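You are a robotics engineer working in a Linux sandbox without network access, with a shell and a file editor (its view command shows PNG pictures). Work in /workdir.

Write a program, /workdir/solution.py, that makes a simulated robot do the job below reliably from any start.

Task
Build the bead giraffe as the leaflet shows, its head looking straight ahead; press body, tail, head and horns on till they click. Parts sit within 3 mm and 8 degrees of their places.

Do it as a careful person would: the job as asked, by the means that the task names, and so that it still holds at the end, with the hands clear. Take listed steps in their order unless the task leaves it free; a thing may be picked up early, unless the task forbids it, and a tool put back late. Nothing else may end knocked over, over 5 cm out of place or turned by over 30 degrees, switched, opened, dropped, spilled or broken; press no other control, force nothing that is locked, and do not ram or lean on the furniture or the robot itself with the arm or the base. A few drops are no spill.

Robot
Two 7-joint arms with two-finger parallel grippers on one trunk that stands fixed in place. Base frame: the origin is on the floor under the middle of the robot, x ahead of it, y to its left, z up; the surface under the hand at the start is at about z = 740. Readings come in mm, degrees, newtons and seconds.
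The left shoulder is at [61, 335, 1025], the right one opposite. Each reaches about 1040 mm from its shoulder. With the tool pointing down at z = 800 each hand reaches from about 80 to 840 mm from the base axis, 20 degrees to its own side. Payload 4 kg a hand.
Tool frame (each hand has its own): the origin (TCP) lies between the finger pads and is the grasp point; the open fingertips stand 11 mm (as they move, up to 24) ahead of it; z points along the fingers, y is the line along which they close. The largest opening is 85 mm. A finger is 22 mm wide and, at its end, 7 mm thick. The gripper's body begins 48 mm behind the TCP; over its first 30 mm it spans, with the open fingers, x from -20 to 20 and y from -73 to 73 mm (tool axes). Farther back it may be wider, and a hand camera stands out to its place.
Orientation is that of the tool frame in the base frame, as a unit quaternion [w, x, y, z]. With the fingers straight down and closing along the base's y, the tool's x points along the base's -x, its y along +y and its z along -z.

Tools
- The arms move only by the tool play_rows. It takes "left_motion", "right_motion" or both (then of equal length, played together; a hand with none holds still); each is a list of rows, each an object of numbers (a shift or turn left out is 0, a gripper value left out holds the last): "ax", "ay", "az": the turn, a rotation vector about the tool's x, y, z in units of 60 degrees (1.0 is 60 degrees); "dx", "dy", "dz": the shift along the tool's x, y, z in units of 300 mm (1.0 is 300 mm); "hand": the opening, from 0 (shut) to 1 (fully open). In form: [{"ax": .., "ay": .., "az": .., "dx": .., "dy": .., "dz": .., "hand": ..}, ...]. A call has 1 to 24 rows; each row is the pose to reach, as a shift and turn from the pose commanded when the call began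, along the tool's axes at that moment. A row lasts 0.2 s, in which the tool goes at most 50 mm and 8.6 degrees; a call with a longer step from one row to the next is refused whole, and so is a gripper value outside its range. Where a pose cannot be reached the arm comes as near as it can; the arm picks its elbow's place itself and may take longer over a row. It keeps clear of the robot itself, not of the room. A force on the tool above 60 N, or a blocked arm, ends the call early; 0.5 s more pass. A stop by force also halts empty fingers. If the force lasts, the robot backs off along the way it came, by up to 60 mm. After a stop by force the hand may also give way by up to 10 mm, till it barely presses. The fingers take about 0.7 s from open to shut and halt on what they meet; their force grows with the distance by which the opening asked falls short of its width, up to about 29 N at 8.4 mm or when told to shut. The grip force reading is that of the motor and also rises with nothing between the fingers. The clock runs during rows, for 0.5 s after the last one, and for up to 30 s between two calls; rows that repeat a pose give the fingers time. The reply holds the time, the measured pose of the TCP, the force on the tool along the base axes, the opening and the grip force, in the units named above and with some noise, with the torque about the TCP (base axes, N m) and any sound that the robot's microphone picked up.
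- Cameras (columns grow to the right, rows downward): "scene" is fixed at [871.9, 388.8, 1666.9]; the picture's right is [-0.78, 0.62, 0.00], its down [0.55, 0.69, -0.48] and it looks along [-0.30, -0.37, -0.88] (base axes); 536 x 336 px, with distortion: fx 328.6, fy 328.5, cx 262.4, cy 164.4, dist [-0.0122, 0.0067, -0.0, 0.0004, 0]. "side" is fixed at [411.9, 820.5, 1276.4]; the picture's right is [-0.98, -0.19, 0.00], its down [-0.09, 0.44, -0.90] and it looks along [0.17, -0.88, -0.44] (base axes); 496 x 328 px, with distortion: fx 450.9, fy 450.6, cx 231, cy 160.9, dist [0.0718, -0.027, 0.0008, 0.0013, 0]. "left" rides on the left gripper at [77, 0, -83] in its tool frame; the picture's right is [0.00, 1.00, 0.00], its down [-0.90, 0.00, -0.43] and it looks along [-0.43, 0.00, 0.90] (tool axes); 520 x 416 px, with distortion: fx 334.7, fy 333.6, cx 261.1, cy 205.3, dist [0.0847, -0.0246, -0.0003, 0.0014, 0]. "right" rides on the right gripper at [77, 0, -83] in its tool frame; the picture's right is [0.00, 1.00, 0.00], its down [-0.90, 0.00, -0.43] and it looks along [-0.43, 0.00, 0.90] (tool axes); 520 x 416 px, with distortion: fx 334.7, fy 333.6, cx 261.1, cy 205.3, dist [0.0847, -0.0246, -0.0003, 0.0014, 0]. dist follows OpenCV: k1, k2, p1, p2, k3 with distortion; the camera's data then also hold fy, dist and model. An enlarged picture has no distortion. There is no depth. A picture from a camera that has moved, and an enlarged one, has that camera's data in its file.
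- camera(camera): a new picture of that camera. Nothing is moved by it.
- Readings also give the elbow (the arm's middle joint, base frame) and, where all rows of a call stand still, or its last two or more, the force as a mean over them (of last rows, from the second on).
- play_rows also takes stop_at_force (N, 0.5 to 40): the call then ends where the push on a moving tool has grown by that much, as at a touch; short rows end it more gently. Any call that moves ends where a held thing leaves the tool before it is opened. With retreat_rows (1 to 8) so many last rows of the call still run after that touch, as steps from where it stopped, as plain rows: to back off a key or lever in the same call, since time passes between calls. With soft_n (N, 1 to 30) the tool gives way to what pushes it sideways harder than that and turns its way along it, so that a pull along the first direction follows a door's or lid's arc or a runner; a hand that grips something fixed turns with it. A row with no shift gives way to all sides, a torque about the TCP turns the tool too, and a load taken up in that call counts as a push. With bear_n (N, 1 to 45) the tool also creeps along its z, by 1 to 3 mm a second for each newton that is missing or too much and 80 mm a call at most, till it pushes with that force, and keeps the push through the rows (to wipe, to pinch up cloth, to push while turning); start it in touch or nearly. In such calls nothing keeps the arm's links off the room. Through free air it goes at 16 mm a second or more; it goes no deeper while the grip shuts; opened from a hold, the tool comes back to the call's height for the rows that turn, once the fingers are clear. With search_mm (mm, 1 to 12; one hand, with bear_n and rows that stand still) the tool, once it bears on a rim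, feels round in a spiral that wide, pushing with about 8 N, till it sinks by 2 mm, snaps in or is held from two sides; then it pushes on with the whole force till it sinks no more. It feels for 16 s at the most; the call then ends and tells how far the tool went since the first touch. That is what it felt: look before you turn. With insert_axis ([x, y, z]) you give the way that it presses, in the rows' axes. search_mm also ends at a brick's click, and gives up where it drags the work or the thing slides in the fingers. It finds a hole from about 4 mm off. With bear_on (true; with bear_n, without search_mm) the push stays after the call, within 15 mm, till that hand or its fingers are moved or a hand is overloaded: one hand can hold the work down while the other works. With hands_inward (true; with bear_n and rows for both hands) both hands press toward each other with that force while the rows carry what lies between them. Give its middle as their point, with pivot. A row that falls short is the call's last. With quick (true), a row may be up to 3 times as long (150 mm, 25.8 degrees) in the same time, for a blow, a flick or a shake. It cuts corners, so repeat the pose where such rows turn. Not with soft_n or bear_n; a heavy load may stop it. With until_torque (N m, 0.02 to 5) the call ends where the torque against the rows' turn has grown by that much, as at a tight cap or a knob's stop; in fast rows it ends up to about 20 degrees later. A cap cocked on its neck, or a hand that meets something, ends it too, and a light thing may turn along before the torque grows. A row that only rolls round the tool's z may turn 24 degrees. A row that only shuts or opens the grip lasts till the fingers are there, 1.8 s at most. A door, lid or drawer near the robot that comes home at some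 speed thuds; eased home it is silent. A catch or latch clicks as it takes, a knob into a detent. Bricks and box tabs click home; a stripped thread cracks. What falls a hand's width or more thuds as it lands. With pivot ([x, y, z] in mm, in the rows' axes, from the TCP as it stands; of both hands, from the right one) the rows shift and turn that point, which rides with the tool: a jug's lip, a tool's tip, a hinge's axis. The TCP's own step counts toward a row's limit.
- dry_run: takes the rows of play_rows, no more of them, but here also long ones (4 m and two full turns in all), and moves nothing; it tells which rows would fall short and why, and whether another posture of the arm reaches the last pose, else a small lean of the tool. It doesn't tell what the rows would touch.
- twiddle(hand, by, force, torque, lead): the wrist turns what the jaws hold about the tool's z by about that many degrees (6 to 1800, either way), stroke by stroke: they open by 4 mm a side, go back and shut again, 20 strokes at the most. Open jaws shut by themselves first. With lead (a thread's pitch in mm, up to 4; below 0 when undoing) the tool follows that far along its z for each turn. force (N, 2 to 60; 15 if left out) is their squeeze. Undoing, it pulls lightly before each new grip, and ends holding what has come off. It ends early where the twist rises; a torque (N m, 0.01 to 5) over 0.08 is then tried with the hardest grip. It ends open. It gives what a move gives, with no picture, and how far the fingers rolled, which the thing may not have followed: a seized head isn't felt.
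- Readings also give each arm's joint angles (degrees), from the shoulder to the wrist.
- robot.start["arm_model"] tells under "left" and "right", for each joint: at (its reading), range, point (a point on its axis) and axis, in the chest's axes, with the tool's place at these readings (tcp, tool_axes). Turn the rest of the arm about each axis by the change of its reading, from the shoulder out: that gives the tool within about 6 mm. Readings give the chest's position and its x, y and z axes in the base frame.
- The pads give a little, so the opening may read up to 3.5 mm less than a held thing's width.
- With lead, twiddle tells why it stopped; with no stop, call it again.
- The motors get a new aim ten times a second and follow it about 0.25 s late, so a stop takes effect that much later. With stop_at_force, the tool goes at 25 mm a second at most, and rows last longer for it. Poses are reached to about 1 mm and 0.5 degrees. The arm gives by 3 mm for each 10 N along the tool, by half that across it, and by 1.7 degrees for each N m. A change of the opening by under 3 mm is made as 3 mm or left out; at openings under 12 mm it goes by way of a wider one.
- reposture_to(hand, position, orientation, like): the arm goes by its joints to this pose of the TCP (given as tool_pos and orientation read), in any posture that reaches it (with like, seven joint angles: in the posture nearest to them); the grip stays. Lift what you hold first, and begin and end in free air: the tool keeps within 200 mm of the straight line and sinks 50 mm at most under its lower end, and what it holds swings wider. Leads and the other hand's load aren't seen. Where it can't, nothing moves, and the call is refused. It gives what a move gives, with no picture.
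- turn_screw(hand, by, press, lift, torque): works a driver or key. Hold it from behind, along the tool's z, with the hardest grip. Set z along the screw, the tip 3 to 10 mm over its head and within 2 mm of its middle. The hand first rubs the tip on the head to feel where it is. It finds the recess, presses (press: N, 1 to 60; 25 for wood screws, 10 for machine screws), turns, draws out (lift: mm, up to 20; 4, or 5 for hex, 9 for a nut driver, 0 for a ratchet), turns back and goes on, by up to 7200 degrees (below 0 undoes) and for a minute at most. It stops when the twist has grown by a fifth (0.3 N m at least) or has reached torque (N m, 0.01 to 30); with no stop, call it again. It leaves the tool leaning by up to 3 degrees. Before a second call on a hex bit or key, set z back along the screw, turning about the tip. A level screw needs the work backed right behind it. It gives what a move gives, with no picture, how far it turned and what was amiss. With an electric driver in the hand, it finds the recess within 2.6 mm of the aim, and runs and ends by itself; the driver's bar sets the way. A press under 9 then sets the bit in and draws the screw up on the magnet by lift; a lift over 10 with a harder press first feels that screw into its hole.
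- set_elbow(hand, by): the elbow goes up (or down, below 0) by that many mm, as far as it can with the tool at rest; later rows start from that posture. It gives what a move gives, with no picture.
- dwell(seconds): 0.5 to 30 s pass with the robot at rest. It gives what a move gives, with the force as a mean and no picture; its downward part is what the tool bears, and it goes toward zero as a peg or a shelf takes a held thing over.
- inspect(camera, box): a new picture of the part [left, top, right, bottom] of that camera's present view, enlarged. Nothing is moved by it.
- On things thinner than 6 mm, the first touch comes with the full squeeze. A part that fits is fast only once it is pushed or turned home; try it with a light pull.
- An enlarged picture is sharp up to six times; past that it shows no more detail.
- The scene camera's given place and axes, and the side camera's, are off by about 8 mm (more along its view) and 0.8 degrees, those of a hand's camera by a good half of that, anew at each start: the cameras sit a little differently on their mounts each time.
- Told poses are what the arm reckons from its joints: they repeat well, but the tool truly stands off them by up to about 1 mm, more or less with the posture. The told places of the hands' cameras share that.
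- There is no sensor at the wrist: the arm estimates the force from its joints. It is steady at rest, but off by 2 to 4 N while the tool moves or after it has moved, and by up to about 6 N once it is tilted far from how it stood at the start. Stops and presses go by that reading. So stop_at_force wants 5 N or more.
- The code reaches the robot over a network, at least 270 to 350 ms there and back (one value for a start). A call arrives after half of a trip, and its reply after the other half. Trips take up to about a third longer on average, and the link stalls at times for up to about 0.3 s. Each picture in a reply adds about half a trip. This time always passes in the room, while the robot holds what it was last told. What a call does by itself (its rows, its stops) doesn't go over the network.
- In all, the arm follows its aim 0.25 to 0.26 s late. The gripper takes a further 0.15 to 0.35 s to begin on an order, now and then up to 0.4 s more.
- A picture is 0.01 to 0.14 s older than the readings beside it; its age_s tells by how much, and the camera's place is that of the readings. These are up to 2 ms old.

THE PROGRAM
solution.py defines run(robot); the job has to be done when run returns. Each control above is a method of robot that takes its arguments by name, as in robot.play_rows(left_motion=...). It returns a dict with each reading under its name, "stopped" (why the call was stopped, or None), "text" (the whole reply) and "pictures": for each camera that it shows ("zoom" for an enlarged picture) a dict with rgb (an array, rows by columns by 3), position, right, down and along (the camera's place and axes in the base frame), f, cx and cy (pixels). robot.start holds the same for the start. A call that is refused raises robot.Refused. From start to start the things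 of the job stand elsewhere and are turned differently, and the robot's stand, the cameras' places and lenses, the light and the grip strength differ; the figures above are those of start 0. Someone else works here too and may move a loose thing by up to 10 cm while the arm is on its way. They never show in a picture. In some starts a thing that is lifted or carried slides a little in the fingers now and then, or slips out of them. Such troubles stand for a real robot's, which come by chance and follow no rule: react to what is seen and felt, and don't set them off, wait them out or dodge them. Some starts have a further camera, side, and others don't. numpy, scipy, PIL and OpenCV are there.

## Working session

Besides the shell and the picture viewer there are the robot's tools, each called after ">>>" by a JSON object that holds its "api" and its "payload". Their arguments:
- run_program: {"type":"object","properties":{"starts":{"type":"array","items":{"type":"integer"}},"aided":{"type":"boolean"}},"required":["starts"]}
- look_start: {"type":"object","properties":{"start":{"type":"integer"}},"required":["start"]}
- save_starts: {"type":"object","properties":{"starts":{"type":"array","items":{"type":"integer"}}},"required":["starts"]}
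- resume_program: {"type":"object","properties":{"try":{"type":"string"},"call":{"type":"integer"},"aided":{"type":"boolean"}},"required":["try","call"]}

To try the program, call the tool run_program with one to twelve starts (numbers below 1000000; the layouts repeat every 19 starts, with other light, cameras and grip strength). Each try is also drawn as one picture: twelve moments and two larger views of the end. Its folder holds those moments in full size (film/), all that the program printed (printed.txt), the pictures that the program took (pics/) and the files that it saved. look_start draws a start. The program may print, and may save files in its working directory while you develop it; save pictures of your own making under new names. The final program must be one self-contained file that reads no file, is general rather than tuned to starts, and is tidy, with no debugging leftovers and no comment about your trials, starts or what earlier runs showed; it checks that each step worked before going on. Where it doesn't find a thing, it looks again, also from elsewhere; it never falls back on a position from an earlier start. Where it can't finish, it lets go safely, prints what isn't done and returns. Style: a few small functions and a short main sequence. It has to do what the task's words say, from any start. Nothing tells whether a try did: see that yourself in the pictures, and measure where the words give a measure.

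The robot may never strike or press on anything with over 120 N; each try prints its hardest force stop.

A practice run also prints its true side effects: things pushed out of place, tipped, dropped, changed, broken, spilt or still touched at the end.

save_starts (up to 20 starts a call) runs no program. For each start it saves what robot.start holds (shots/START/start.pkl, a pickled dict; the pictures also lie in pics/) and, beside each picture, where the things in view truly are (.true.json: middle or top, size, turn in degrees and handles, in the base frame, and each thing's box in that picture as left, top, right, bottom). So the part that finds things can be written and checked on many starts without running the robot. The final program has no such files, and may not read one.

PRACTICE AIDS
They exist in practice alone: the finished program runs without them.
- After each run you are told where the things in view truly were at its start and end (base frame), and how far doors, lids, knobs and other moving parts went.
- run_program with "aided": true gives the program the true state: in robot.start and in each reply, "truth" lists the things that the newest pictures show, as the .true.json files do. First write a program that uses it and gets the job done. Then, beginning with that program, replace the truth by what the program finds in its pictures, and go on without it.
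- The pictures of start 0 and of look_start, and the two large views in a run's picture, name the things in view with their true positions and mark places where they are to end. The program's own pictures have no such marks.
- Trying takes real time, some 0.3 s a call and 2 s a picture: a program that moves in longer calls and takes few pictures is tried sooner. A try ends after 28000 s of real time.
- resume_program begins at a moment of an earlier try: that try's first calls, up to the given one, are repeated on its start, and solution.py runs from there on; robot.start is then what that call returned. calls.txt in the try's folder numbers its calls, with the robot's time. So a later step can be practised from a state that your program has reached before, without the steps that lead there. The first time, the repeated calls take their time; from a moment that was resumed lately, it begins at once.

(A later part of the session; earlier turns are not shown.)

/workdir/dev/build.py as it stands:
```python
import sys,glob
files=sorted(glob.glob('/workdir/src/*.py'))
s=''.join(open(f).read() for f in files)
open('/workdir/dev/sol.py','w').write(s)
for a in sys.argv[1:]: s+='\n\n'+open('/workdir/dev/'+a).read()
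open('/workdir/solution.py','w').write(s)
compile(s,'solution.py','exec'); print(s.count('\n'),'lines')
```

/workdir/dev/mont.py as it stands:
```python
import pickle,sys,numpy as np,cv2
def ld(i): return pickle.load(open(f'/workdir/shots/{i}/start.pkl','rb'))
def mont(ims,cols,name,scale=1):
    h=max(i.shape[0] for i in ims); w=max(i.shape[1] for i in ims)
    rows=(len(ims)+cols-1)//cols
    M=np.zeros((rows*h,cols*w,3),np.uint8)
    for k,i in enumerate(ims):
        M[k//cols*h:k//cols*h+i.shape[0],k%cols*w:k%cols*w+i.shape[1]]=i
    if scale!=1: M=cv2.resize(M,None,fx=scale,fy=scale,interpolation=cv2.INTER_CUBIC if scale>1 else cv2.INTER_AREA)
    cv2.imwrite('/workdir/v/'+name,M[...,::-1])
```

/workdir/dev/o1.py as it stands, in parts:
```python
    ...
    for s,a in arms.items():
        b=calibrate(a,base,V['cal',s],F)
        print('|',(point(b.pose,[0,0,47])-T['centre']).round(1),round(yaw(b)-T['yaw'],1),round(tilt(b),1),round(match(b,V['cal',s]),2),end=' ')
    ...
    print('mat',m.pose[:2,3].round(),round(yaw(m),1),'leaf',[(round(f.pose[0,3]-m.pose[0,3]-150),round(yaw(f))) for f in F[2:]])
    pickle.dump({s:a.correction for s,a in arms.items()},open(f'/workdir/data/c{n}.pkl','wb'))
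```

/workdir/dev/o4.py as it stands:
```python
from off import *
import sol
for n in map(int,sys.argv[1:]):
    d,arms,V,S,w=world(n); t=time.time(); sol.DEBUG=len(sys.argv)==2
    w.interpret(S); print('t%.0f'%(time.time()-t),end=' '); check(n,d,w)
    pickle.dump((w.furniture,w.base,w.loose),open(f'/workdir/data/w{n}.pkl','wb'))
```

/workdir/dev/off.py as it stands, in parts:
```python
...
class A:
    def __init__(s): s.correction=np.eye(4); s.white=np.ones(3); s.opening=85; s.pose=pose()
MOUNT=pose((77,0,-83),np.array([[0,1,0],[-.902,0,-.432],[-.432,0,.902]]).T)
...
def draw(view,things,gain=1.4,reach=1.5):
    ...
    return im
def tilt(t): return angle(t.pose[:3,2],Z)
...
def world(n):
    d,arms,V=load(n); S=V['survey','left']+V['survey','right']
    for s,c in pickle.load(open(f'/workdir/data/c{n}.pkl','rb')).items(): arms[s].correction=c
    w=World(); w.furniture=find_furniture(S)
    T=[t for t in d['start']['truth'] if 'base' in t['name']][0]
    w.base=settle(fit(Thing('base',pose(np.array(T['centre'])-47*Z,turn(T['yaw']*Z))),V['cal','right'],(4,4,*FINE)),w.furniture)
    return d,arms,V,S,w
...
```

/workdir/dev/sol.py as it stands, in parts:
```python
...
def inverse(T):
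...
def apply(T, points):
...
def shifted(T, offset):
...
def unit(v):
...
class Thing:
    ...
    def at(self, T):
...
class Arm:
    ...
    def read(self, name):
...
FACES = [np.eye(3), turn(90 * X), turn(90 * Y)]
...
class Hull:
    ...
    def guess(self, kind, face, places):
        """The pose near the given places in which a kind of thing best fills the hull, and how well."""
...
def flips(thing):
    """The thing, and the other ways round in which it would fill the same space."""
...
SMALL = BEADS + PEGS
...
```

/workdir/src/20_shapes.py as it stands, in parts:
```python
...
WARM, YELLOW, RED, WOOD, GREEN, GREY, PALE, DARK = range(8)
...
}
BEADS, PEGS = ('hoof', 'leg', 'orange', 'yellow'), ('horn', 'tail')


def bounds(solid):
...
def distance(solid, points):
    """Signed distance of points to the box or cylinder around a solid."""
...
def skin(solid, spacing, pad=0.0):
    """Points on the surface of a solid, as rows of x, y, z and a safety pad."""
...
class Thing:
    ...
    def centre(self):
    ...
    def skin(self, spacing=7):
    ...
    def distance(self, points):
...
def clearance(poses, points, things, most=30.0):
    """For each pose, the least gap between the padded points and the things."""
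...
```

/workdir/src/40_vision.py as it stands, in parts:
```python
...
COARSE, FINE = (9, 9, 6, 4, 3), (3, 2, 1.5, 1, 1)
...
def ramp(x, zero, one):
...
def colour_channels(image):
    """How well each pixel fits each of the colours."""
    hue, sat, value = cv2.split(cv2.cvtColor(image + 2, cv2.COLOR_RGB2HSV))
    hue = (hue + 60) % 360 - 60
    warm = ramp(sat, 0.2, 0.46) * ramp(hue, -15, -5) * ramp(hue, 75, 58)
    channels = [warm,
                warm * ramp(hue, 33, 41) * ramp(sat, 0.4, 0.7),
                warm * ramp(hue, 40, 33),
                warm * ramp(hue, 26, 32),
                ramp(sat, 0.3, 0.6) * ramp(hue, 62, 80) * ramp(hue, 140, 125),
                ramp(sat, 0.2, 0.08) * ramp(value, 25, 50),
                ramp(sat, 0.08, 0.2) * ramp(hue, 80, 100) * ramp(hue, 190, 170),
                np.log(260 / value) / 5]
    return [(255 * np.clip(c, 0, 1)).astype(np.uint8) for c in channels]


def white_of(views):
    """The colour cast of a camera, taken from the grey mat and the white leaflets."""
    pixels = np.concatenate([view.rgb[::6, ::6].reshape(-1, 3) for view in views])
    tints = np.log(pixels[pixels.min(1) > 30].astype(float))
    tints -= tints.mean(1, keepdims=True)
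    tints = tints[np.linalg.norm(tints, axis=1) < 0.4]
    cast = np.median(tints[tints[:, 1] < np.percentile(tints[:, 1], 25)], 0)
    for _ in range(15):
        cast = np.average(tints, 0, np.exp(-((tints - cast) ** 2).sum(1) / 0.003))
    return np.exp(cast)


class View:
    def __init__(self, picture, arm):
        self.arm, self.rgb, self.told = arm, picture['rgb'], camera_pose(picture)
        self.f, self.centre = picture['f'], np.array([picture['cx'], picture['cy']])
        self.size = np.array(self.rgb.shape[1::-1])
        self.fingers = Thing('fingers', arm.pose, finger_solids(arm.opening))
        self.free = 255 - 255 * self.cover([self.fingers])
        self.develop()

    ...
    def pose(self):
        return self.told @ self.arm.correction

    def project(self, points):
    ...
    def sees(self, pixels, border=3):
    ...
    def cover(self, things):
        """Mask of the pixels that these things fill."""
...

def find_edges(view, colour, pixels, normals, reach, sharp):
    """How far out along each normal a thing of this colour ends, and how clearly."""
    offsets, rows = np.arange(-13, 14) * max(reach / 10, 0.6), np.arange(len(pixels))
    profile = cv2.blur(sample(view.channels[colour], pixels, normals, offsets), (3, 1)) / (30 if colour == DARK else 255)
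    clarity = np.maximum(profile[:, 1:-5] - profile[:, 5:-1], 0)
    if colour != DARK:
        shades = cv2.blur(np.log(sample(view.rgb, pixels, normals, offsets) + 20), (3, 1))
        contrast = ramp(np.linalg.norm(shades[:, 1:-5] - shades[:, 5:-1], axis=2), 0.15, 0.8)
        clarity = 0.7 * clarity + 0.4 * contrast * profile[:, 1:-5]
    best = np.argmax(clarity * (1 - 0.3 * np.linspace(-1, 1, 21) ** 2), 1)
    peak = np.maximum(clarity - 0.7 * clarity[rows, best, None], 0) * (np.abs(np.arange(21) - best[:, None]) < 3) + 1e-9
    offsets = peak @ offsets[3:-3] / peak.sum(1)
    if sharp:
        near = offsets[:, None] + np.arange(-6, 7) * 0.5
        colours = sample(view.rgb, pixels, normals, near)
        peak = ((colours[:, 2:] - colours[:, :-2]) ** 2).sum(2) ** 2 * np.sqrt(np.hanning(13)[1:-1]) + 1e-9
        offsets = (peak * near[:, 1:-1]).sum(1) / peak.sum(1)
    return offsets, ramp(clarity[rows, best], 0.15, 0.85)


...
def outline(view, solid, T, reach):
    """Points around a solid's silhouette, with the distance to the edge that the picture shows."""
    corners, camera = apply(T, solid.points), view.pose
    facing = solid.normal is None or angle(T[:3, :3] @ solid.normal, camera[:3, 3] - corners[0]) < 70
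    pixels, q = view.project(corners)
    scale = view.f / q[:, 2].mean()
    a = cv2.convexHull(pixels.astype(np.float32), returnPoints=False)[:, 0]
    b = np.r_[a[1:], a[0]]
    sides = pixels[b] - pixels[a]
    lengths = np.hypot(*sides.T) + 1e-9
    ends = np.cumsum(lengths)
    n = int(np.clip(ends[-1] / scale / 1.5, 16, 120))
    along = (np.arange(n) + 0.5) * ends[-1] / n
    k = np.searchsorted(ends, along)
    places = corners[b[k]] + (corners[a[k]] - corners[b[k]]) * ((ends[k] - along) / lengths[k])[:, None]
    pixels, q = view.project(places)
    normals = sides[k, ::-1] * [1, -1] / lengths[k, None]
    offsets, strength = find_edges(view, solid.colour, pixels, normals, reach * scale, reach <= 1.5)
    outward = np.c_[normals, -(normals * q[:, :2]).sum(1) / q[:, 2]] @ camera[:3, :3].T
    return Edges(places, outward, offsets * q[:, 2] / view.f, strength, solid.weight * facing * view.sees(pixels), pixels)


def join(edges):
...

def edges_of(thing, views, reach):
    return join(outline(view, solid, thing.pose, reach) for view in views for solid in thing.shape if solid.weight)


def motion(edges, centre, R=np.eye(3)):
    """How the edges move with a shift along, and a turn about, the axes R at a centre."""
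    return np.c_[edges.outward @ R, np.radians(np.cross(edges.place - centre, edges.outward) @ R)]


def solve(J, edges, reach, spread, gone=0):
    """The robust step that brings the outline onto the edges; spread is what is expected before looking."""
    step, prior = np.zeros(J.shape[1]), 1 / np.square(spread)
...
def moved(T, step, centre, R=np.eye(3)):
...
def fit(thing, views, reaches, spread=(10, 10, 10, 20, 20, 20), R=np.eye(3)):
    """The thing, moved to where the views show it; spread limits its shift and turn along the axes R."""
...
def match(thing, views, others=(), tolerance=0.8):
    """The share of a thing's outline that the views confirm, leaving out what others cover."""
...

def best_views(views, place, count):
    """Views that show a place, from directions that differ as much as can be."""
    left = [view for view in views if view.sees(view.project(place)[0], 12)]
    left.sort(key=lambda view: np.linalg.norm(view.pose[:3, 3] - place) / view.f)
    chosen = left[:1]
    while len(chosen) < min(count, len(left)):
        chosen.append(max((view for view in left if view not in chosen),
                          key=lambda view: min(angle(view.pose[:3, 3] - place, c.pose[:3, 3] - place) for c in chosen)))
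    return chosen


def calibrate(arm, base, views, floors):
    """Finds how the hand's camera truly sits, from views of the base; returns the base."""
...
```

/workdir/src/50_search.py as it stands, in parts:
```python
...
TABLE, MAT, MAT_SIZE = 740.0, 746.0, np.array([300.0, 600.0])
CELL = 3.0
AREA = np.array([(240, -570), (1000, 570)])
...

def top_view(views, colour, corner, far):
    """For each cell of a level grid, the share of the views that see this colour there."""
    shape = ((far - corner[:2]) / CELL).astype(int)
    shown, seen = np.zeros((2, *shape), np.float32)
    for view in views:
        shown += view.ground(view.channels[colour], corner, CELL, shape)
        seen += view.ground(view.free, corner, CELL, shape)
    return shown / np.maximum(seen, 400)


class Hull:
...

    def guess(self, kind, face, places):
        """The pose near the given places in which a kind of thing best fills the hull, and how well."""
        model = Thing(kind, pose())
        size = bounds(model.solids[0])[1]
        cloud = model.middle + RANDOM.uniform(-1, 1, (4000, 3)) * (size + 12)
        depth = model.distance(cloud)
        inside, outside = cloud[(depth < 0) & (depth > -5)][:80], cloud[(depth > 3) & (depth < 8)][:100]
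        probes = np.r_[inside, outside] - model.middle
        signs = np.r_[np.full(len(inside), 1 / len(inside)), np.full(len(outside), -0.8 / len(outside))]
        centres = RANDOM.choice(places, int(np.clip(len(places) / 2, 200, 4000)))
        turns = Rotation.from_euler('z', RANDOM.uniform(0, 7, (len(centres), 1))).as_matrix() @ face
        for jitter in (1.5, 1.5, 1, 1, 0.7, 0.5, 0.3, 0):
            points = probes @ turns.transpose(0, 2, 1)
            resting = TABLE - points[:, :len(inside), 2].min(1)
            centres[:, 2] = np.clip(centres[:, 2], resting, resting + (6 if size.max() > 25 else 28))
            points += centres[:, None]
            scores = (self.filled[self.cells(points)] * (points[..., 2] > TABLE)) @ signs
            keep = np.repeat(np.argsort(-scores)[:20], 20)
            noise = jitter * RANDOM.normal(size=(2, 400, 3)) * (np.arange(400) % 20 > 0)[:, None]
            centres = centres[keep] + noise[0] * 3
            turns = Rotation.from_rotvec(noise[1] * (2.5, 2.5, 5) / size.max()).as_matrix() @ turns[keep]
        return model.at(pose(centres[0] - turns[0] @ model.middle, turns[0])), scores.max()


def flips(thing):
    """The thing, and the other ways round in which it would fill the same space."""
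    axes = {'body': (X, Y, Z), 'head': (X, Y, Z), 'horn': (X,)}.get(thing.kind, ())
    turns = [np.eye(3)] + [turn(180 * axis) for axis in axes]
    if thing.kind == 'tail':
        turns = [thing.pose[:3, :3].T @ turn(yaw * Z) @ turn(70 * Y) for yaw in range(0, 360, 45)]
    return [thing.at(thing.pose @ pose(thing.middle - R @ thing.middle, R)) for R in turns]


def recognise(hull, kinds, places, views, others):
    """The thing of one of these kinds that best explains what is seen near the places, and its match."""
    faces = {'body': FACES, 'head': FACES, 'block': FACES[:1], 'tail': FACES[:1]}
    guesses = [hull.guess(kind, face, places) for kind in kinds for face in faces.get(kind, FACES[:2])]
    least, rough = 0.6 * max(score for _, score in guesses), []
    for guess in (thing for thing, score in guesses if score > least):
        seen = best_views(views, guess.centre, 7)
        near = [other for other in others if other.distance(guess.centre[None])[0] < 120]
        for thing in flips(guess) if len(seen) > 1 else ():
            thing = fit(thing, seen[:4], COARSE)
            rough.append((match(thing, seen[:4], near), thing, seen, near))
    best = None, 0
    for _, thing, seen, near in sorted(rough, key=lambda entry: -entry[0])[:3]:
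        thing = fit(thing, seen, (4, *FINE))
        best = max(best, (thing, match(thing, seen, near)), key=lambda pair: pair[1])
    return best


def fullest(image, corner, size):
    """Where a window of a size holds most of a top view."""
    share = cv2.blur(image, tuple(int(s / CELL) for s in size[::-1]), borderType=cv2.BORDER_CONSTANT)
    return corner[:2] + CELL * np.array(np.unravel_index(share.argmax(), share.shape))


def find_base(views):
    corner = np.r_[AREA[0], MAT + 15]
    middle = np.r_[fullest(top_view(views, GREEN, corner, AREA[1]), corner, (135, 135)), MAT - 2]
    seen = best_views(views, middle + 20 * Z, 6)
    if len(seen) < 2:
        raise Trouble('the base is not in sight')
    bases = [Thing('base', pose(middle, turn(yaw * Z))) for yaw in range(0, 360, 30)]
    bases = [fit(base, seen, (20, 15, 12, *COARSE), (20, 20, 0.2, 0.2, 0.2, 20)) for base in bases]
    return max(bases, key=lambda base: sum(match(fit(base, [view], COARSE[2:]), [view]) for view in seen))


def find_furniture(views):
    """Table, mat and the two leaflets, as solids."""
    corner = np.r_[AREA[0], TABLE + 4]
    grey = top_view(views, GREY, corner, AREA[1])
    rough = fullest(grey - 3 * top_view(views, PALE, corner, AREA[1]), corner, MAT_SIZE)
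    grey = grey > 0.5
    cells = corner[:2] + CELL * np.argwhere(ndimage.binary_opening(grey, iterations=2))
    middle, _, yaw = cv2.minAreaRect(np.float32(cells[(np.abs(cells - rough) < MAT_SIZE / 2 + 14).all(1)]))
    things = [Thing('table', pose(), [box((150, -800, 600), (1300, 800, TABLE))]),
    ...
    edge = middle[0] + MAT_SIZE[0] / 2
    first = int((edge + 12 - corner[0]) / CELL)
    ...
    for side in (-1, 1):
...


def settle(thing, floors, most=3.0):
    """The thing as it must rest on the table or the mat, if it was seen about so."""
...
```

View /workdir/v/a.png

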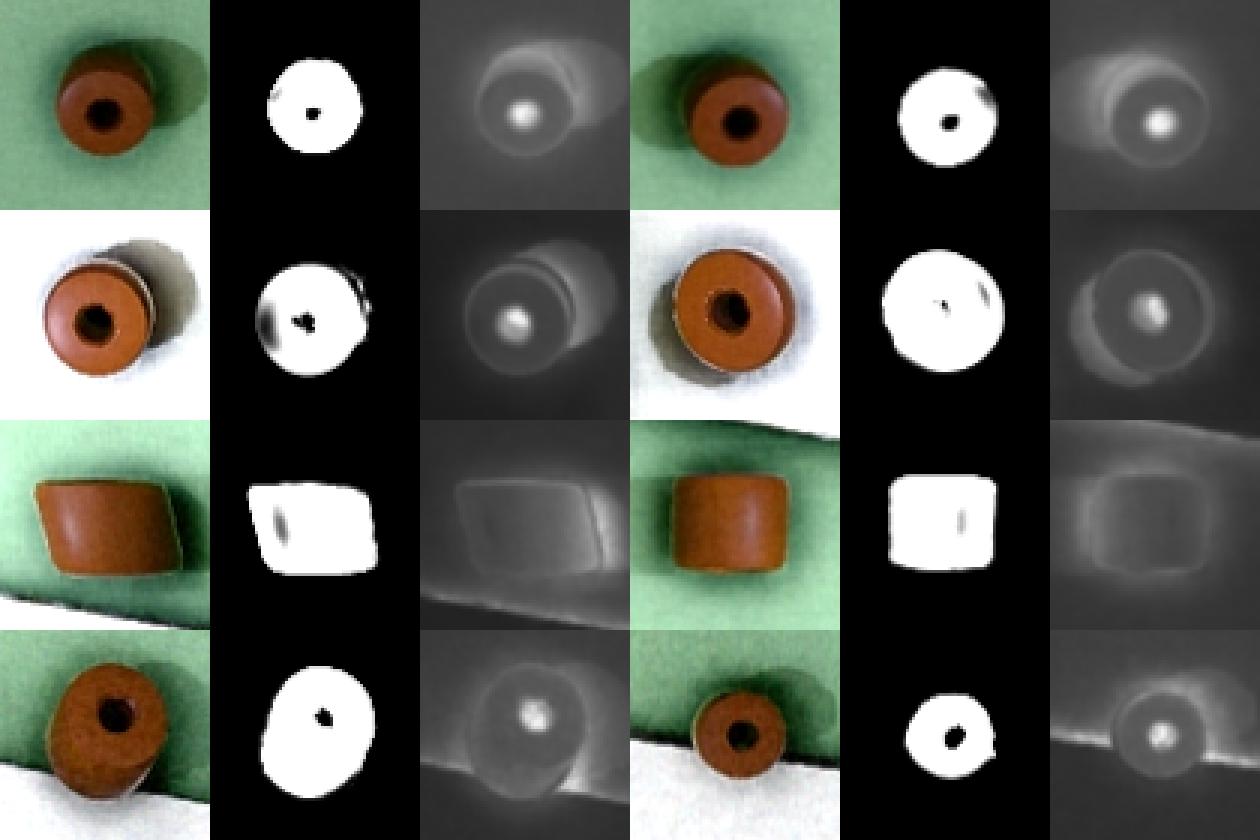

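```bash
cd /workdir && python3 - <<'EOF'
s=open('/workdir/src/40_vision.py').read()
s=s.replace('''    warm = ramp(sat, 0.2, 0.46) * ramp(hue, -15, -5) * ramp(hue, 75, 58)
    channels = [warm,
                warm * ramp(hue, 33, 41) * ramp(sat, 0.4, 0.7),
                warm * ramp(hue, 40, 33),
''','''    dim = ramp(value, 62, 38)
    warm = ramp(sat, 0.2, 0.46) * ramp(hue, -15, -5) * ramp(hue - 8 * dim, 75, 58)
    channels = [warm,
                warm * ramp(hue, 33, 41) * ramp(sat, 0.4, 0.7),
                warm * np.maximum(ramp(hue, 40, 33), dim),
''')
s=s.replace('''    tints = np.log(pixels[pixels.min(1) > 30].astype(float))
    tints -= tints.mean(1, keepdims=True)
    tints = tints[np.linalg.norm(tints, axis=1) < 0.4]
    cast = np.median(tints[tints[:, 1] < np.percentile(tints[:, 1], 25)], 0)
    for _ in range(15):
        cast = np.average(tints, 0, np.exp(-((tints - cast) ** 2).sum(1) / 0.003))
    return np.exp(cast)
''','''    shades = np.log(pixels[pixels.min(1) > 30].astype(float))
    tints = shades - shades.mean(1, keepdims=True)
    pale = tints[np.linalg.norm(tints, axis=1) < 0.4]
    cast = np.median(pale[pale[:, 1] < np.percentile(pale[:, 1], 25)], 0)
    for _ in range(15):
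        weights = np.exp(-((tints - cast) ** 2).sum(1) / 0.003)
        cast = np.average(tints, 0, weights)
    return np.exp(np.average(shades, 0, weights)) / 140
''').replace("The colour cast of a camera,","The colour cast and gain of a camera,")
s=s.replace("        self.free = 255 - 255 * self.cover([self.fingers])\n","")
s=s.replace("return self.told @ self.arm.correction","return shifted(self.told @ self.arm.correction, self.arm.offset)")
s=s.replace('''def best_views(views, place, count):
    """Views that show a place, from directions that differ as much as can be."""
    left = [view for view in views if view.sees(view.project(place)[0], 12)]
''','''def best_views(views, place, count):
    """Views that show a place, from directions that differ as much as can be."""
    left = [view for view in views if view.sees(view.project(place)[0], 20)]
''')
open('/workdir/src/40_vision.py','w').write(s)

s=open('/workdir/src/50_search.py').read()
a=s.index("def top_view"); b=s.index("    def guess")
s=s[:a]+'''def top_views(views, colour, area, heights, known=()):
    """For each cell of level grids, the share of the views that show a colour there, known things left out."""
    shape = ((area[1] - area[0]) / CELL).astype(int)
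    shown, seen = np.zeros((2, *shape, len(heights)), np.float32)
    for view in views:
        free = 1 - view.cover([view.fingers, *known])
        images = np.dstack([view.channels[colour] * free, 255 * free])
        for k, height in enumerate(heights):
            flat = view.ground(images, np.r_[area[0], height], CELL, shape)
            shown[..., k] += flat[..., 0]
            seen[..., k] += flat[..., 1]
    return shown / np.maximum(seen, 400)


def top_view(views, colour, height):
    return top_views(views, colour, AREA, [height])[..., 0]


class Hull:
    """The space above the table in which the views show a part that is not known yet."""

    def __init__(self, views, area, known, leaflets):
        self.corner, heights = np.r_[area[0], TABLE + 2], TABLE + 2 + CELL * np.arange(20)
        self.filled = ramp(top_views(views, WARM, area, heights, known), 0.55, 0.9)
        ground = sum(top_views(views, colour, area + [[-30], [30]], [TABLE])[..., 0] for colour in (GREY, PALE, GREEN))
        ground = ndimage.binary_erosion(ndimage.binary_fill_holes(ground > 0.3), iterations=5)
        self.filled *= ground[10:, 10:, None][:len(self.filled), :self.filled.shape[1]]
        places = self.places(0)
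        for leaflet in leaflets:
            self.filled[self.cells(places[leaflet.distance(places) < 7])] = 0

    def places(self, least=0.6):
        return self.corner + CELL * np.argwhere(self.filled > least)

    def cells(self, points):
        index = np.clip(((points - self.corner) / CELL + 0.5).astype(int), 0, np.array(self.filled.shape) - 1)
        return tuple(np.moveaxis(index, -1, 0))

    def spots(self):
        """The middles of the filled patches near the table, the fullest first."""
        blurred = ndimage.gaussian_filter(self.filled[..., :12], 1.4) * np.linspace(1, 0.7, 12)
        peaks = (blurred > 0.2) & (blurred == ndimage.maximum_filter(blurred, (7, 7, 25)))
        return self.corner + CELL * np.argwhere(peaks)[np.argsort(-blurred[peaks])]

'''+s[b:]
s=s.replace('''    corner = np.r_[AREA[0], MAT + 15]
    middle = np.r_[fullest(top_view(views, GREEN, corner, AREA[1]), corner, (135, 135)), MAT - 2]
''','''    middle = np.r_[fullest(top_view(views, GREEN, MAT + 15), (135, 135)), MAT - 2]
''').replace("def fullest(image, corner, size):","def fullest(image, size):").replace("return corner[:2] + CELL * np.array(np.unravel","return AREA[0] + CELL * np.array(np.unravel")
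s=s.replace('''    corner = np.r_[AREA[0], TABLE + 4]
    grey = top_view(views, GREY, corner, AREA[1])
    rough = fullest(grey - 3 * top_view(views, PALE, corner, AREA[1]), corner, MAT_SIZE)
    grey = grey > 0.5
    cells = corner[:2] + CELL''','''    grey, green, corner = top_view(views, GREY, TABLE + 4), top_view(views, PALE, TABLE + 4), AREA[0]
    rough, grey = fullest(grey - 3 * green, MAT_SIZE), grey - green > 0.5
    cells = corner + CELL''')
s=s.replace("thing = fit(thing, seen[:4], COARSE)\n","thing = fit(thing, seen[:4], COARSE if thing.kind not in SMALL else (5, 4, 3, 3))\n")
s=s.replace("thing = fit(thing, seen, (4, *FINE))","thing = fit(thing, seen, (3, *FINE))")
open('/workdir/src/50_search.py','w').write(s)
s=open('/workdir/src/20_shapes.py').read()
s=s.replace("BEADS, PEGS = ('hoof', 'leg', 'orange', 'yellow'), ('horn', 'tail')\n","BEADS, PEGS = ('hoof', 'leg', 'orange', 'yellow'), ('horn', 'tail')\nSMALL = BEADS + PEGS\n")
open('/workdir/src/20_shapes.py','w').write(s)
EOF
cat > src/60_world.py <<'EOF'
# ---------------------------------------------------------------- the table and what is on it

class World:
    def __init__(self):
        self.furniture, self.base, self.loose = [], None, []

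    def things(self):
        return [self.base] + self.loose

    def interpret(self, views, area=AREA):
        def hull(area):
            near = [thing for thing in self.things() if np.abs(thing.centre[:2] - area.mean(0)).max() < np.ptp(area, axis=0).max() + 150]
            return Hull(views, area, near, self.furniture[2:])

        def take(thing, score):
            print(thing and (thing.kind, thing.centre.round(), round(float(score), 2))) if DEBUG else 0
            if score > 0.4 and clearance(np.eye(4), thing.skin(), self.things() + self.furniture)[0] > -4:
                self.loose.append(settle(thing, self.furniture))
                self.loose[-1].score = score

        for kind in ('body', 'block', 'head'):
            space = hull(area)
            if len(space.places()):
                take(*recognise(space, [kind], space.places(), views, self.things()))
        for spot in hull(area).spots():
            space = hull(spot[:2] + [[-45], [45]])
            places = space.places(0.4)
            places = places[np.linalg.norm(places - spot, axis=1) < 14]
            if len(places) > 10:
                take(*recognise(space, SMALL, places, views, self.things()))


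DEBUG = False
EOF
python3 dev/build.py; cd dev; python3 - <<'EOF'
s=open('off.py').read()
s=s.replace("s.opening=85;","s.opening=85; s.offset=np.zeros(3);")
s=s.replace("arms[s].correction=c\n","arms[s].correction,arms[s].offset=c\n")
open('off.py','w').write(s)
s=open('o1.py').read()
s=s.replace("{s:a.correction for","{s:(a.correction,(arms['left'].b+arms['right'].b)/2-a.b) for").replace("b=calibrate(a,base,V['cal',s],F)","b=calibrate(a,base,V['cal',s],F); a.b=b.centre")
open('o1.py','w').write(s)
EOF
(python3 o1.py 0 1 2 3 4 5 6 7 8 > /tmp/a.txt & python3 o1.py 9 10 11 12 13 14 15 16 17 18 > /tmp/b.txt; wait; cat /tmp/a.txt /tmp/b.txt | tr -s ' ' | sed 's/.*mat//' | tr '\n' ';'); python3 o4.py 0 | tail -32
```

```text
842 lines
 [610. -45.] 0.0 leaf [(33, 0), (33, 0)]; [612. -96.] 0.0 leaf [(31, 0), (32, 2)]; [662. -45.] 0.0 leaf [(33, 0), (33, 0)]; [660. -47.] 0.0 leaf [(33, 0), (38, -1)]; [660. 105.] 0.0 leaf [(31, 0), (44, 1)]; [609. -96.] 0.0 leaf [(32, 0), (42, 0)]; [708. -45.] 0.0 leaf [(35, 0), (38, 0)]; [660. 4.] 0.0 leaf [(32, 0), (44, 1)]; [660. -95.] 0.0 leaf [(32, 0), (32, 0)]; [609. 105.] 0.0 leaf [(34, 0), (32, 0)]; [711. 54.] 0.0 leaf [(32, 0), (32, 0)]; [660. 6.] 0.0 leaf [(32, 0), (32, 0)]; [658. -47.] 0.0 leaf [(33, 0), (21, 0)]; [610. 105.] 0.0 leaf [(34, -1), (40, 2)]; [609. -96.] 0.0 leaf [(32, 0), (35, 0)]; [660. 6.] 0.0 leaf [(35, 0), (25, -2)]; [610. 4.] 0.0 leaf [(33, 0), (33, 0)]; [660. -45.] 0.0 leaf [(35, -1), (34, 0)]; [660. -46.] 0.0 leaf [(33, 0), (30, -1)];('leg', array([687., -37., 757.]), 0.18)
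('yellow', array([724., -41., 755.]), 0.13)
('leg', array([714., -43., 750.]), 0.19)
('leg', array([735., -37., 748.]), 0.21)
('leg', array([771., -31., 776.]), 0.21)
('yellow', array([768., -30., 755.]), 0.18)
('horn', array([738., -34., 754.]), 0.17)
('leg', array([737., -37., 749.]), 0.19)
('horn', array([737., -34., 755.]), 0.15)
('leg', array([738., -37., 749.]), 0.18)
('yellow', array([743., -36., 755.]), 0.15)
('yellow', array([ 384., -176.,  748.]), 0.8)
('orange', array([379.,  -2., 748.]), 0.74)
('orange', array([451.,  21., 752.]), 0.45)
('yellow', array([ 446., -128.,  748.]), 0.7)
('hoof', array([ 597., -169.,  755.]), 0.44)
('yellow', array([ 691., -263.,  755.]), 0.52)
('hoof', array([ 680., -371.,  751.]), 0.6)
('leg', array([646., 170., 769.]), 0.74)
('hoof', array([395., 122., 748.]), 0.59)
('leg', array([641.,  53., 769.]), 0.7)
('leg', array([609., 158., 769.]), 0.66)
('hoof', array([ 496., -144.,  754.]), 0.6)
('hoof', array([561., 106., 754.]), 0.65)
('leg', array([627.,   2., 769.]), 0.64)
('hoof', array([293., 116., 747.]), 0.69)
('horn', array([ 574., -406.,  747.]), 0.61)
('horn', array([ 714., -117.,  740.]), 0.04)
('yellow', array([798., 328., 769.]), 0.25)
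('horn', array([669.,  71., 774.]), 0.19)
('horn', array([578.,  25., 752.]), 0.11)
t33 0 err max 3.1 mean 0.9 ['hoof tilt 0/0 s0.59', 'orange tilt 45/23 s0.45', 'MISSING orange [598.0, -168.0, 754.0] 0', 'MISSING yellow [691.0, -263.0, 754.0] 0', 'MISSING body [713.0, 21.0, 773.0] 90'] | block(0.54,6) head(0.50,0) hoof(0.44,0)[ 597. -169.  754.] hoof(0.60,90)[ 680. -371.  750.] horn(0.61,89)
```

```bash
cd /workdir; sed -i 's/    if colour != DARK:$/    if colour != DARK and not rough:/; s/def find_edges(view, colour, pixels, normals, reach, sharp):/def find_edges(view, colour, pixels, normals, reach, rough, sharp):/; s/reach \* scale, reach <= 1.5)/reach * scale, reach > 3, reach <= 1.5)/' src/40_vision.py; python3 dev/build.py; cd dev; cat > o5.py <<'EOF'
from off import *
d,arms,V,S,w=world(0); h=Hull(S,AREA,[w.base],w.furniture[2:]); ims=[]
for f in FACES:
    for i in range(2):
        g,s=h.guess('body',f,h.places()); print(g.centre,g.pose[:3,2],g.pose[:3,0],round(s,2))
    seen=best_views(S,g.centre,7)
    for t in flips(g):
        t=fit(t,seen[:4],COARSE); print('   ',t.centre,t.pose[:3,2],round(match(t,seen[:4]),2))
for k in('block','head'):
    t,s=recognise(h,[k],h.places(),S,[]); print(k,s,t.centre,tilt(t))
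    for v in best_views(S,t.centre,7)[:6:2]:
        im=draw(v,[t],1.2); u=v.project(t.centre)[0]; r=120 if k=='block' else 69
        ims.append(cv2.resize(cv2.getRectSubPix(im,(int(r*2.5),r*2),tuple(map(float,u))),(520,416),interpolation=cv2.INTER_NEAREST))
mont(ims,3,'a.png')
EOF
python3 o5.py
```

```text
842 lines
[724.78 -23.67 760.62] [ 0.03 -0.07  1.  ] [-0.97 -0.24  0.01] 0.71
[727.16 -24.76 760.08] [0.03 0.13 0.99] [-0.96 -0.28  0.06] 0.72
    [725.72 -23.29 762.24] [ 0.09 -0.02  1.  ] 0.16
    [724.86 -19.83 756.2 ] [ 0.06 -0.28 -0.96] 0.17
    [725.27 -20.21 756.97] [ 0.01 -0.2  -0.98] 0.15
    [725.54 -21.13 758.77] [0.08 0.13 0.99] 0.14
[725.97 -30.53 769.33] [ 0.23 -0.97 -0.12] [0.97 0.23 0.01] 0.73
[727.17 -31.32 771.09] [ 0.24 -0.97 -0.06] [0.97 0.24 0.09] 0.73
    [727.11 -31.77 773.76] [ 0.25 -0.97  0.  ] 0.37
    [727.15 -31.76 773.75] [-0.25  0.97 -0.  ] 0.32
    [726.95 -31.84 773.72] [-0.25  0.97 -0.  ] 0.65
    [727.14 -31.75 773.76] [ 0.25 -0.97  0.  ] 0.4
[750.09 -25.08 794.67] [-0.23  0.97 -0.  ] [ 0.07  0.01 -1.  ] 0.78
[748.41 -25.07 793.14] [-0.17  0.99  0.04] [-0.02  0.04 -1.  ] 0.73
    [749.88 -30.2  796.99] [-0.17  0.98  0.11] 0.09
    [749.61 -28.46 796.49] [ 0.26 -0.96 -0.07] 0.11
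    [748.86 -28.18 796.54] [ 0.26 -0.96 -0.05] 0.14
    [750.98 -28.77 795.26] [-0.21  0.97  0.1 ] 0.1
block 0.5430949851292538 [ 569.84 -299.93  754.35] 6.083081335670152
head 0.5014123862340021 [ 694.03 -148.71  759.58] 1.298329410419387
```

View /workdir/v/a.png

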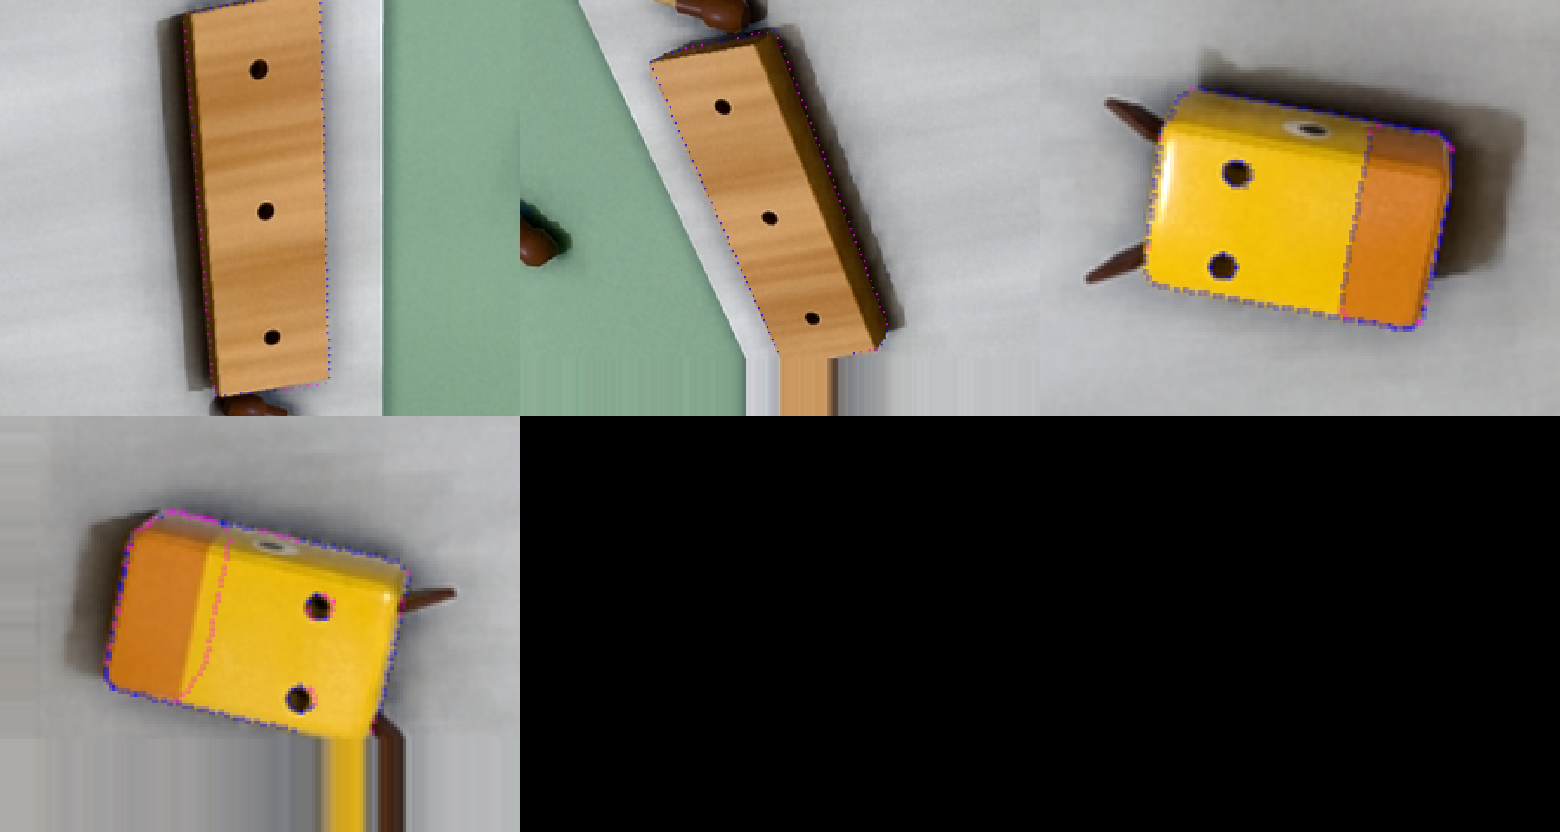

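```bash
cd /workdir && python3 - <<'EOF'
s=open('/workdir/src/40_vision.py').read()
s=s.replace('''    warm = ramp(sat, 0.2, 0.46) * ramp(hue, -15, -5) * ramp(hue - 8 * dim, 75, 58)
''','''    warm = ramp(sat - 0.08 * dim, 0.25, 0.52) * ramp(hue, -15, -5) * ramp(hue - 8 * dim, 75, 58)
''')
s=s.replace('''def edges_of(thing, views, reach):
    return join(outline(view, solid, thing.pose, reach) for view in views for solid in thing.shape if solid.weight)
''','''def edges_of(thing, views, reach):
    """The outlines of a thing's solids in all views, without the stretches that the thing hides itself."""
    found = []
    for view, solid in itertools.product(views, [solid for solid in thing.shape if solid.weight]):
        edges = outline(view, solid, thing.pose, reach)
        if solid.normal is None and solid is not thing.solids[0]:
            sight = edges.place + unit(view.pose[:3, 3] - edges.place) * np.reshape((1.5, 5, 14, 30), (-1, 1, 1))
            edges.weight[distance(thing.solids[0], apply(inverse(thing.pose), sight)).min(0) < -0.3] = 0
        found.append(edges)
    return join(found)
''')
open('/workdir/src/40_vision.py','w').write(s)
s=open('/workdir/src/50_search.py').read()
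s=s.replace("def guess(self, kind, face, places):","def guess(self, kind, face, places, floor):")
s=s.replace('''            resting = TABLE - points[:, :len(inside), 2].min(1)
            centres[:, 2] = np.clip(centres[:, 2], resting, resting + (6 if size.max() > 25 else 28))
''','''            resting = floor - points[:, :len(inside), 2].min(1)
            centres[:, 2] = np.clip(centres[:, 2], resting, resting + 7)
''')
s=s.replace("def recognise(hull, kinds, places, views, others):","def recognise(hull, kinds, places, views, others, floor=TABLE):").replace("hull.guess(kind, face, places)","hull.guess(kind, face, places, floor)")
s=s.replace('''    if thing.kind == 'tail':
''','''    if thing.kind in BEADS and abs(thing.pose[2, 2]) > 0.8:
        turns.append(thing.pose[:3, :3].T)
    if thing.kind == 'tail':
''').replace("0.6 * max(score","0.5 * max(score")
open('/workdir/src/50_search.py','w').write(s)
EOF
python3 dev/build.py; cd dev; cat > all.sh <<'EOF'
# usage: all.sh script.py
python3 $1 0 1 2 3 4 5 6 7 8 9 > /tmp/a.txt 2>&1 & python3 $1 10 11 12 13 14 15 16 17 18 > /tmp/b.txt 2>&1; wait; cat /tmp/a.txt /tmp/b.txt | tr -s ' ' | tr -d "'" | cut -c1-420
EOF
bash all.sh o4.py
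```

```text
852 lines
t28 0 err max 3.1 mean 1.2 [hoof tilt 0/0 s0.57, hoof tilt 0/0 s0.58, hoof tilt 9/0 s0.67, hoof tilt 90/0 s0.44, MISSING orange [379.0, -2.0, 748.0] 0, MISSING yellow [384.0, -176.0, 748.0] 0, orange tilt 45/23 s0.46, MISSING yellow [446.0, -127.0, 748.0] 0, yellow tilt 81/0 s0.50, MISSING body [713.0, 21.0, 773.0] 90] | block(0.53,6) hoof(0.46,9)[379. -4. 750.] tail(0.55,80) horn(0.60,88)
t25 1 err max 2.3 mean 1.4 [MISSING hoof [503.0, -3.0, 754.0] 0, leg tilt 0/0 s0.59, hoof tilt 0/0 s0.48, leg tilt 0/0 s0.54, hoof tilt 0/0 s0.56, leg tilt 0/0 s0.60, hoof tilt 0/0 s0.57, orange tilt 0/0 s0.58, body tilt 90/90 s0.51] | block(0.50,0) head(0.54,0) horn(0.56,90) horn(0.54,89)
t28 2 err max 3.8 mean 1.3 [hoof tilt 0/0 s0.56, hoof tilt 76/0 s0.41, leg tilt 47/48 s0.48, hoof tilt 78/0 s0.44, hoof tilt 0/0 s0.55, MISSING orange [569.0, -179.0, 754.0] 0, yellow tilt 7/0 s0.67, body tilt 90/90 s0.57] | block(0.50,3) head(0.59,0) hoof(0.49,0)[ 570. -180. 754.] tail(0.54,78) horn(0.53,89)
t24 3 err max 1.2 mean 0.5 [hoof tilt 90/0 s0.51, hoof tilt 0/0 s0.59, MISSING leg [831.0, 14.0, 755.0] 69, MISSING orange [647.0, -163.0, 754.0] 0, body tilt 90/90 s0.53] | block(0.57,2) head(0.63,0) horn(0.63,89) horn(0.63,77)
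t25 4 err max 4.3 mean 1.3 [hoof tilt 90/0 s0.51, MISSING leg [782.0, 84.0, 768.0] 0, hoof tilt 0/0 s0.59, hoof tilt 82/0 s0.55, orange tilt 51/23 s0.51, yellow tilt 90/0 s0.47, MISSING body [764.0, 165.0, 773.0] 90] | block(0.41,10) head(0.54,0) horn(0.62,91)
t25 5 err max 2.4 mean 1.2 [hoof tilt 9/0 s0.51, leg tilt 0/0 s0.53, hoof tilt 80/0 s0.42, leg tilt 0/0 s0.57, hoof tilt 90/0 s0.43, leg tilt 0/0 s0.53, hoof tilt 90/0 s0.41, MISSING orange [536.0, -179.0, 754.0] 0, orange tilt 9/0 s0.59, MISSING yellow [474.0, -64.0, 754.0] 0, MISSING orange [669.0, -179.0, 754.0] 0, MISSING yellow [751.0, -246.0, 754.0] 0, body tilt 90/90 s0.48] | block(0.48,3) head(0.49,173) hoof(
t25 6 err max 2.0 mean 1.0 [MISSING leg [795.0, -137.0, 768.0] 0, MISSING leg [859.0, 126.0, 768.0] 0, hoof tilt 90/90 s0.57, MISSING orange [640.0, 53.0, 754.0] 0, MISSING yellow [612.0, -229.0, 754.0] 0, orange tilt 9/0 s0.60, body tilt 90/90 s0.56] | block(0.50,10) hoof(0.40,10)[639. 51. 756.] tail(0.57,77) horn(0.49,91) horn(0.59,85)
t28 7 err max 1.4 mean 0.8 [hoof tilt 90/0 s0.46, MISSING leg [833.0, 5.0, 748.0] 90, hoof tilt 0/0 s0.48, leg tilt 0/0 s0.58, hoof tilt 90/0 s0.44, MISSING hoof [531.0, -91.0, 754.0] 0, leg tilt 0/0 s0.55, orange tilt 0/0 s0.59, orange tilt 9/0 s0.59, orange tilt 11/0 s0.61, yellow tilt 0/0 s0.59, MISSING body [749.0, 71.0, 773.0] 90] | block(0.48,3) tail(0.48,78) horn(0.53,90)
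t26 8 err max 2.5 mean 0.9 [hoof tilt 90/0 s0.46, MISSING yellow [650.0, -270.0, 754.0] 0, body tilt 90/90 s0.55] | block(0.47,2) head(0.59,0) tail(0.66,77) horn(0.56,48)
t29 9 err max 2.5 mean 0.6 [hoof tilt 90/0 s0.51, MISSING leg [615.0, 86.0, 768.0] 0, hoof tilt 0/0 s0.54, hoof tilt 0/0 s0.58] | block(0.58,0) head(0.54,0) horn(0.57,89) horn(0.52,89) horn(0.42,16)
t21 10 err max 2.5 mean 1.2 [hoof tilt 90/0 s0.42, hoof tilt 0/0 s0.53, leg tilt 0/0 s0.53, hoof tilt 0/0 s0.53, hoof tilt 90/0 s0.49, leg tilt 0/0 s0.54, MISSING orange [867.0, 159.0, 751.0] 26, MISSING yellow [687.0, -87.0, 754.0] 0, body tilt 90/90 s0.60] | block(0.54,3) head(0.40,0) orange(0.71,31)[864. 161. 759.] tail(0.55,78) horn(0.55,92)
t24 11 err max 2.5 mean 1.4 [hoof tilt 90/90 s0.58, hoof tilt 90/0 s0.45, hoof tilt 90/0 s0.51, MISSING leg [761.0, 165.0, 768.0] 0, MISSING yellow [538.0, -118.0, 754.0] 0, MISSING orange [654.0, 57.0, 754.0] 0, MISSING yellow [672.0, 2.0, 754.0] 0, MISSING body [764.0, 77.0, 773.0] 90] | block(0.55,0) head(0.49,0) hoof(0.50,8)[653. 57. 755.] horn(0.58,90) horn(0.55,91)
t24 12 err max 3.4 mean 1.5 [hoof tilt 0/0 s0.53, hoof tilt 0/0 s0.55, hoof tilt 82/0 s0.45, hoof tilt 90/0 s0.50, MISSING orange [496.0, 28.0, 748.0] 0, body tilt 90/90 s0.58] | block(0.48,4) head(0.49,0) tail(0.51,82) horn(0.54,92) horn(0.52,90)
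t24 13 err max 2.4 mean 0.9 [hoof tilt 90/0 s0.49, hoof tilt 0/0 s0.58, hoof tilt 90/0 s0.50, hoof tilt 90/90 s0.52, MISSING orange [543.0, 247.0, 754.0] 0, MISSING orange [561.0, -56.0, 754.0] 0, MISSING orange [739.0, -27.0, 754.0] 0, body tilt 0/0 s0.51] | block(0.52,5) head(0.58,0) hoof(0.42,9)[542. 246. 756.] hoof(0.44,0)[738. -28. 754.] tail(0.52,87) horn(0.56,91) horn(0.53,90)
t26 14 err max 1.3 mean 0.6 [hoof tilt 0/0 s0.57, MISSING hoof [451.0, -118.0, 750.0] 26, hoof tilt 82/0 s0.43, hoof tilt 0/0 s0.56, MISSING orange [529.0, 52.0, 754.0] 0, MISSING yellow [624.0, -187.0, 754.0] 0, MISSING body [721.0, -23.0, 783.0] 77] | block(0.55,4) head(0.50,172) hoof(0.47,8)[529. 50. 755.] tail(0.55,79) horn(0.51,90)
t31 15 err max 1.7 mean 0.9 [MISSING hoof [592.0, 114.0, 754.0] 0, hoof tilt 0/0 s0.59, MISSING leg [667.0, 118.0, 768.0] 0, MISSING yellow [530.0, -195.0, 754.0] 0, MISSING orange [738.0, -71.0, 754.0] 0, MISSING body [709.0, 38.0, 773.0] 90] | block(0.57,0) head(0.44,0) hoof(0.48,8)[738. -71. 755.] tail(0.56,80) horn(0.62,90) horn(0.62,89)
t28 16 err max 2.5 mean 1.2 [hoof tilt 90/0 s0.50, hoof tilt 90/0 s0.53, hoof tilt 90/30 s0.53, hoof tilt 90/0 s0.52, MISSING orange [464.0, -233.0, 754.0] 0, MISSING yellow [368.0, -89.0, 748.0] 0, orange tilt 64/25 s0.48, MISSING yellow [669.0, -193.0, 754.0] 0, body tilt 0/0 s0.52] | block(0.57,0) head(0.52,0) tail(0.58,78) horn(0.65,90) horn(0.60,91)
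t27 17 err max 3.0 mean 1.3 [hoof tilt 90/0 s0.46, hoof tilt 90/0 s0.44, leg tilt 0/0 s0.59, MISSING hoof [565.0, 174.0, 754.0] 0, hoof tilt 60/23 s0.46, MISSING yellow [497.0, -101.0, 748.0] 0, MISSING yellow [662.0, -238.0, 754.0] 0, body tilt 90/90 s0.51] | block(0.50,4) head(0.65,177) tail(0.60,78) horn(0.60,89) horn(0.60,89)
t24 18 err max 2.7 mean 1.5 [hoof tilt 0/0 s0.58, hoof tilt 90/0 s0.46, MISSING leg [646.0, 84.0, 768.0] 0, hoof tilt 90/0 s0.49, MISSING leg [801.0, 172.0, 768.0] 0, hoof tilt 90/0 s0.41, orange tilt 7/0 s0.66, MISSING orange [809.0, -127.0, 754.0] 0, MISSING yellow [738.0, 63.0, 754.0] 0, body tilt 90/90 s0.45] | block(0.44,4) head(0.64,0) horn(0.53,89) horn(0.48,92)
```

```bash
cd /workdir/dev; cat >> off.py <<'EOF'
def beads(d):
    nb=0
    for t in d['start']['truth']:
        k=t['name'].split()[0]
        if k=='neck': k=['orange','yellow'][nb%2]; nb+=1
        if k in BEADS: th=Thing(k,pose()); yield th.at(pose(t['centre']-th.middle)),t['tilt']
EOF
cat > o6.py <<'EOF'
from off import *
R={}; rng=np.random.default_rng(0)
for n in map(int,sys.argv[1:]):
    d,arms,V,S,w=world(n)
    for th,ti in beads(d):
        if ti: continue
        seen=best_views(S,th.centre,7)
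        a=fit(th,seen,FINE); l=fit(th,seen,FINE,(5,5,.01,.01,.01,.01))
        p=th.at(moved(th.pose,rng.normal(size=6)*[2,2,2,10,10,0],th.centre)); b=fit(fit(p,seen[:4],(5,4,3,3)),seen,(3,*FINE))
        R.setdefault(th.kind,[]).append([len(seen),match(l,seen),match(a,seen),np.linalg.norm(a.centre-th.centre),a.centre[2]-th.centre[2],tilt(a),match(b,seen),tilt(b)])
for k,r in R.items():
    print(k,'nviews,mlevel,mfree,err,dz,tilt,mpert,tiltpert'); print(np.percentile(r,[0,10,50,90,100],axis=0))
EOF
python3 o6.py 0 1 5 7 10 16
```

```text
hoof nviews,mlevel,mfree,err,dz,tilt,mpert,tiltpert
[[ 2.    0.45  0.47  0.49 -1.18  0.8   0.48  0.67]
 [ 4.    0.47  0.48  0.57 -0.84  1.56  0.48  1.48]
 [ 5.    0.53  0.54  0.73 -0.36  3.35  0.54  2.96]
 [ 6.    0.62  0.64  1.59  0.08  4.92  0.64  5.32]
 [ 7.    0.66  0.68  2.39  0.26  6.89  0.68  7.55]]
leg nviews,mlevel,mfree,err,dz,tilt,mpert,tiltpert
[[ 2.    0.49  0.53  0.15 -1.13  0.35  0.23  0.33]
 [ 2.1   0.5   0.54  0.49 -0.94  0.4   0.27  0.41]
 [ 4.    0.57  0.6   0.99  0.01  1.31  0.59  1.31]
 [ 5.9   0.69  0.72  1.66  0.83  2.77  0.72 12.58]
 [ 6.    0.7   0.73  2.22  0.9   4.56  0.72 22.16]]
orange nviews,mlevel,mfree,err,dz,tilt,mpert,tiltpert
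[[ 3.    0.54  0.58  0.29 -1.68  1.27  0.46  1.32]
 [ 3.4   0.57  0.59  0.37 -1.35  2.42  0.58  2.61]
 [ 5.    0.61  0.64  1.05 -0.56  3.67  0.64  3.87]
 [ 7.    0.75  0.76  1.93  0.28  9.56  0.75 10.97]
 [ 7.    0.77  0.77  2.19  0.31 10.81  0.77 38.07]]
yellow nviews,mlevel,mfree,err,dz,tilt,mpert,tiltpert
[[ 3.    0.58  0.59  0.4  -0.74  1.43  0.59  1.1 ]
 [ 3.    0.59  0.61  0.48 -0.44  1.63  0.61  1.6 ]
 [ 5.    0.68  0.71  0.72 -0.11  2.4   0.7   2.42]
 [ 6.    0.79  0.79  0.9   0.24  4.76  0.79  4.96]
 [ 7.    0.81  0.8   0.99  0.59  6.4   0.8   6.72]]
```

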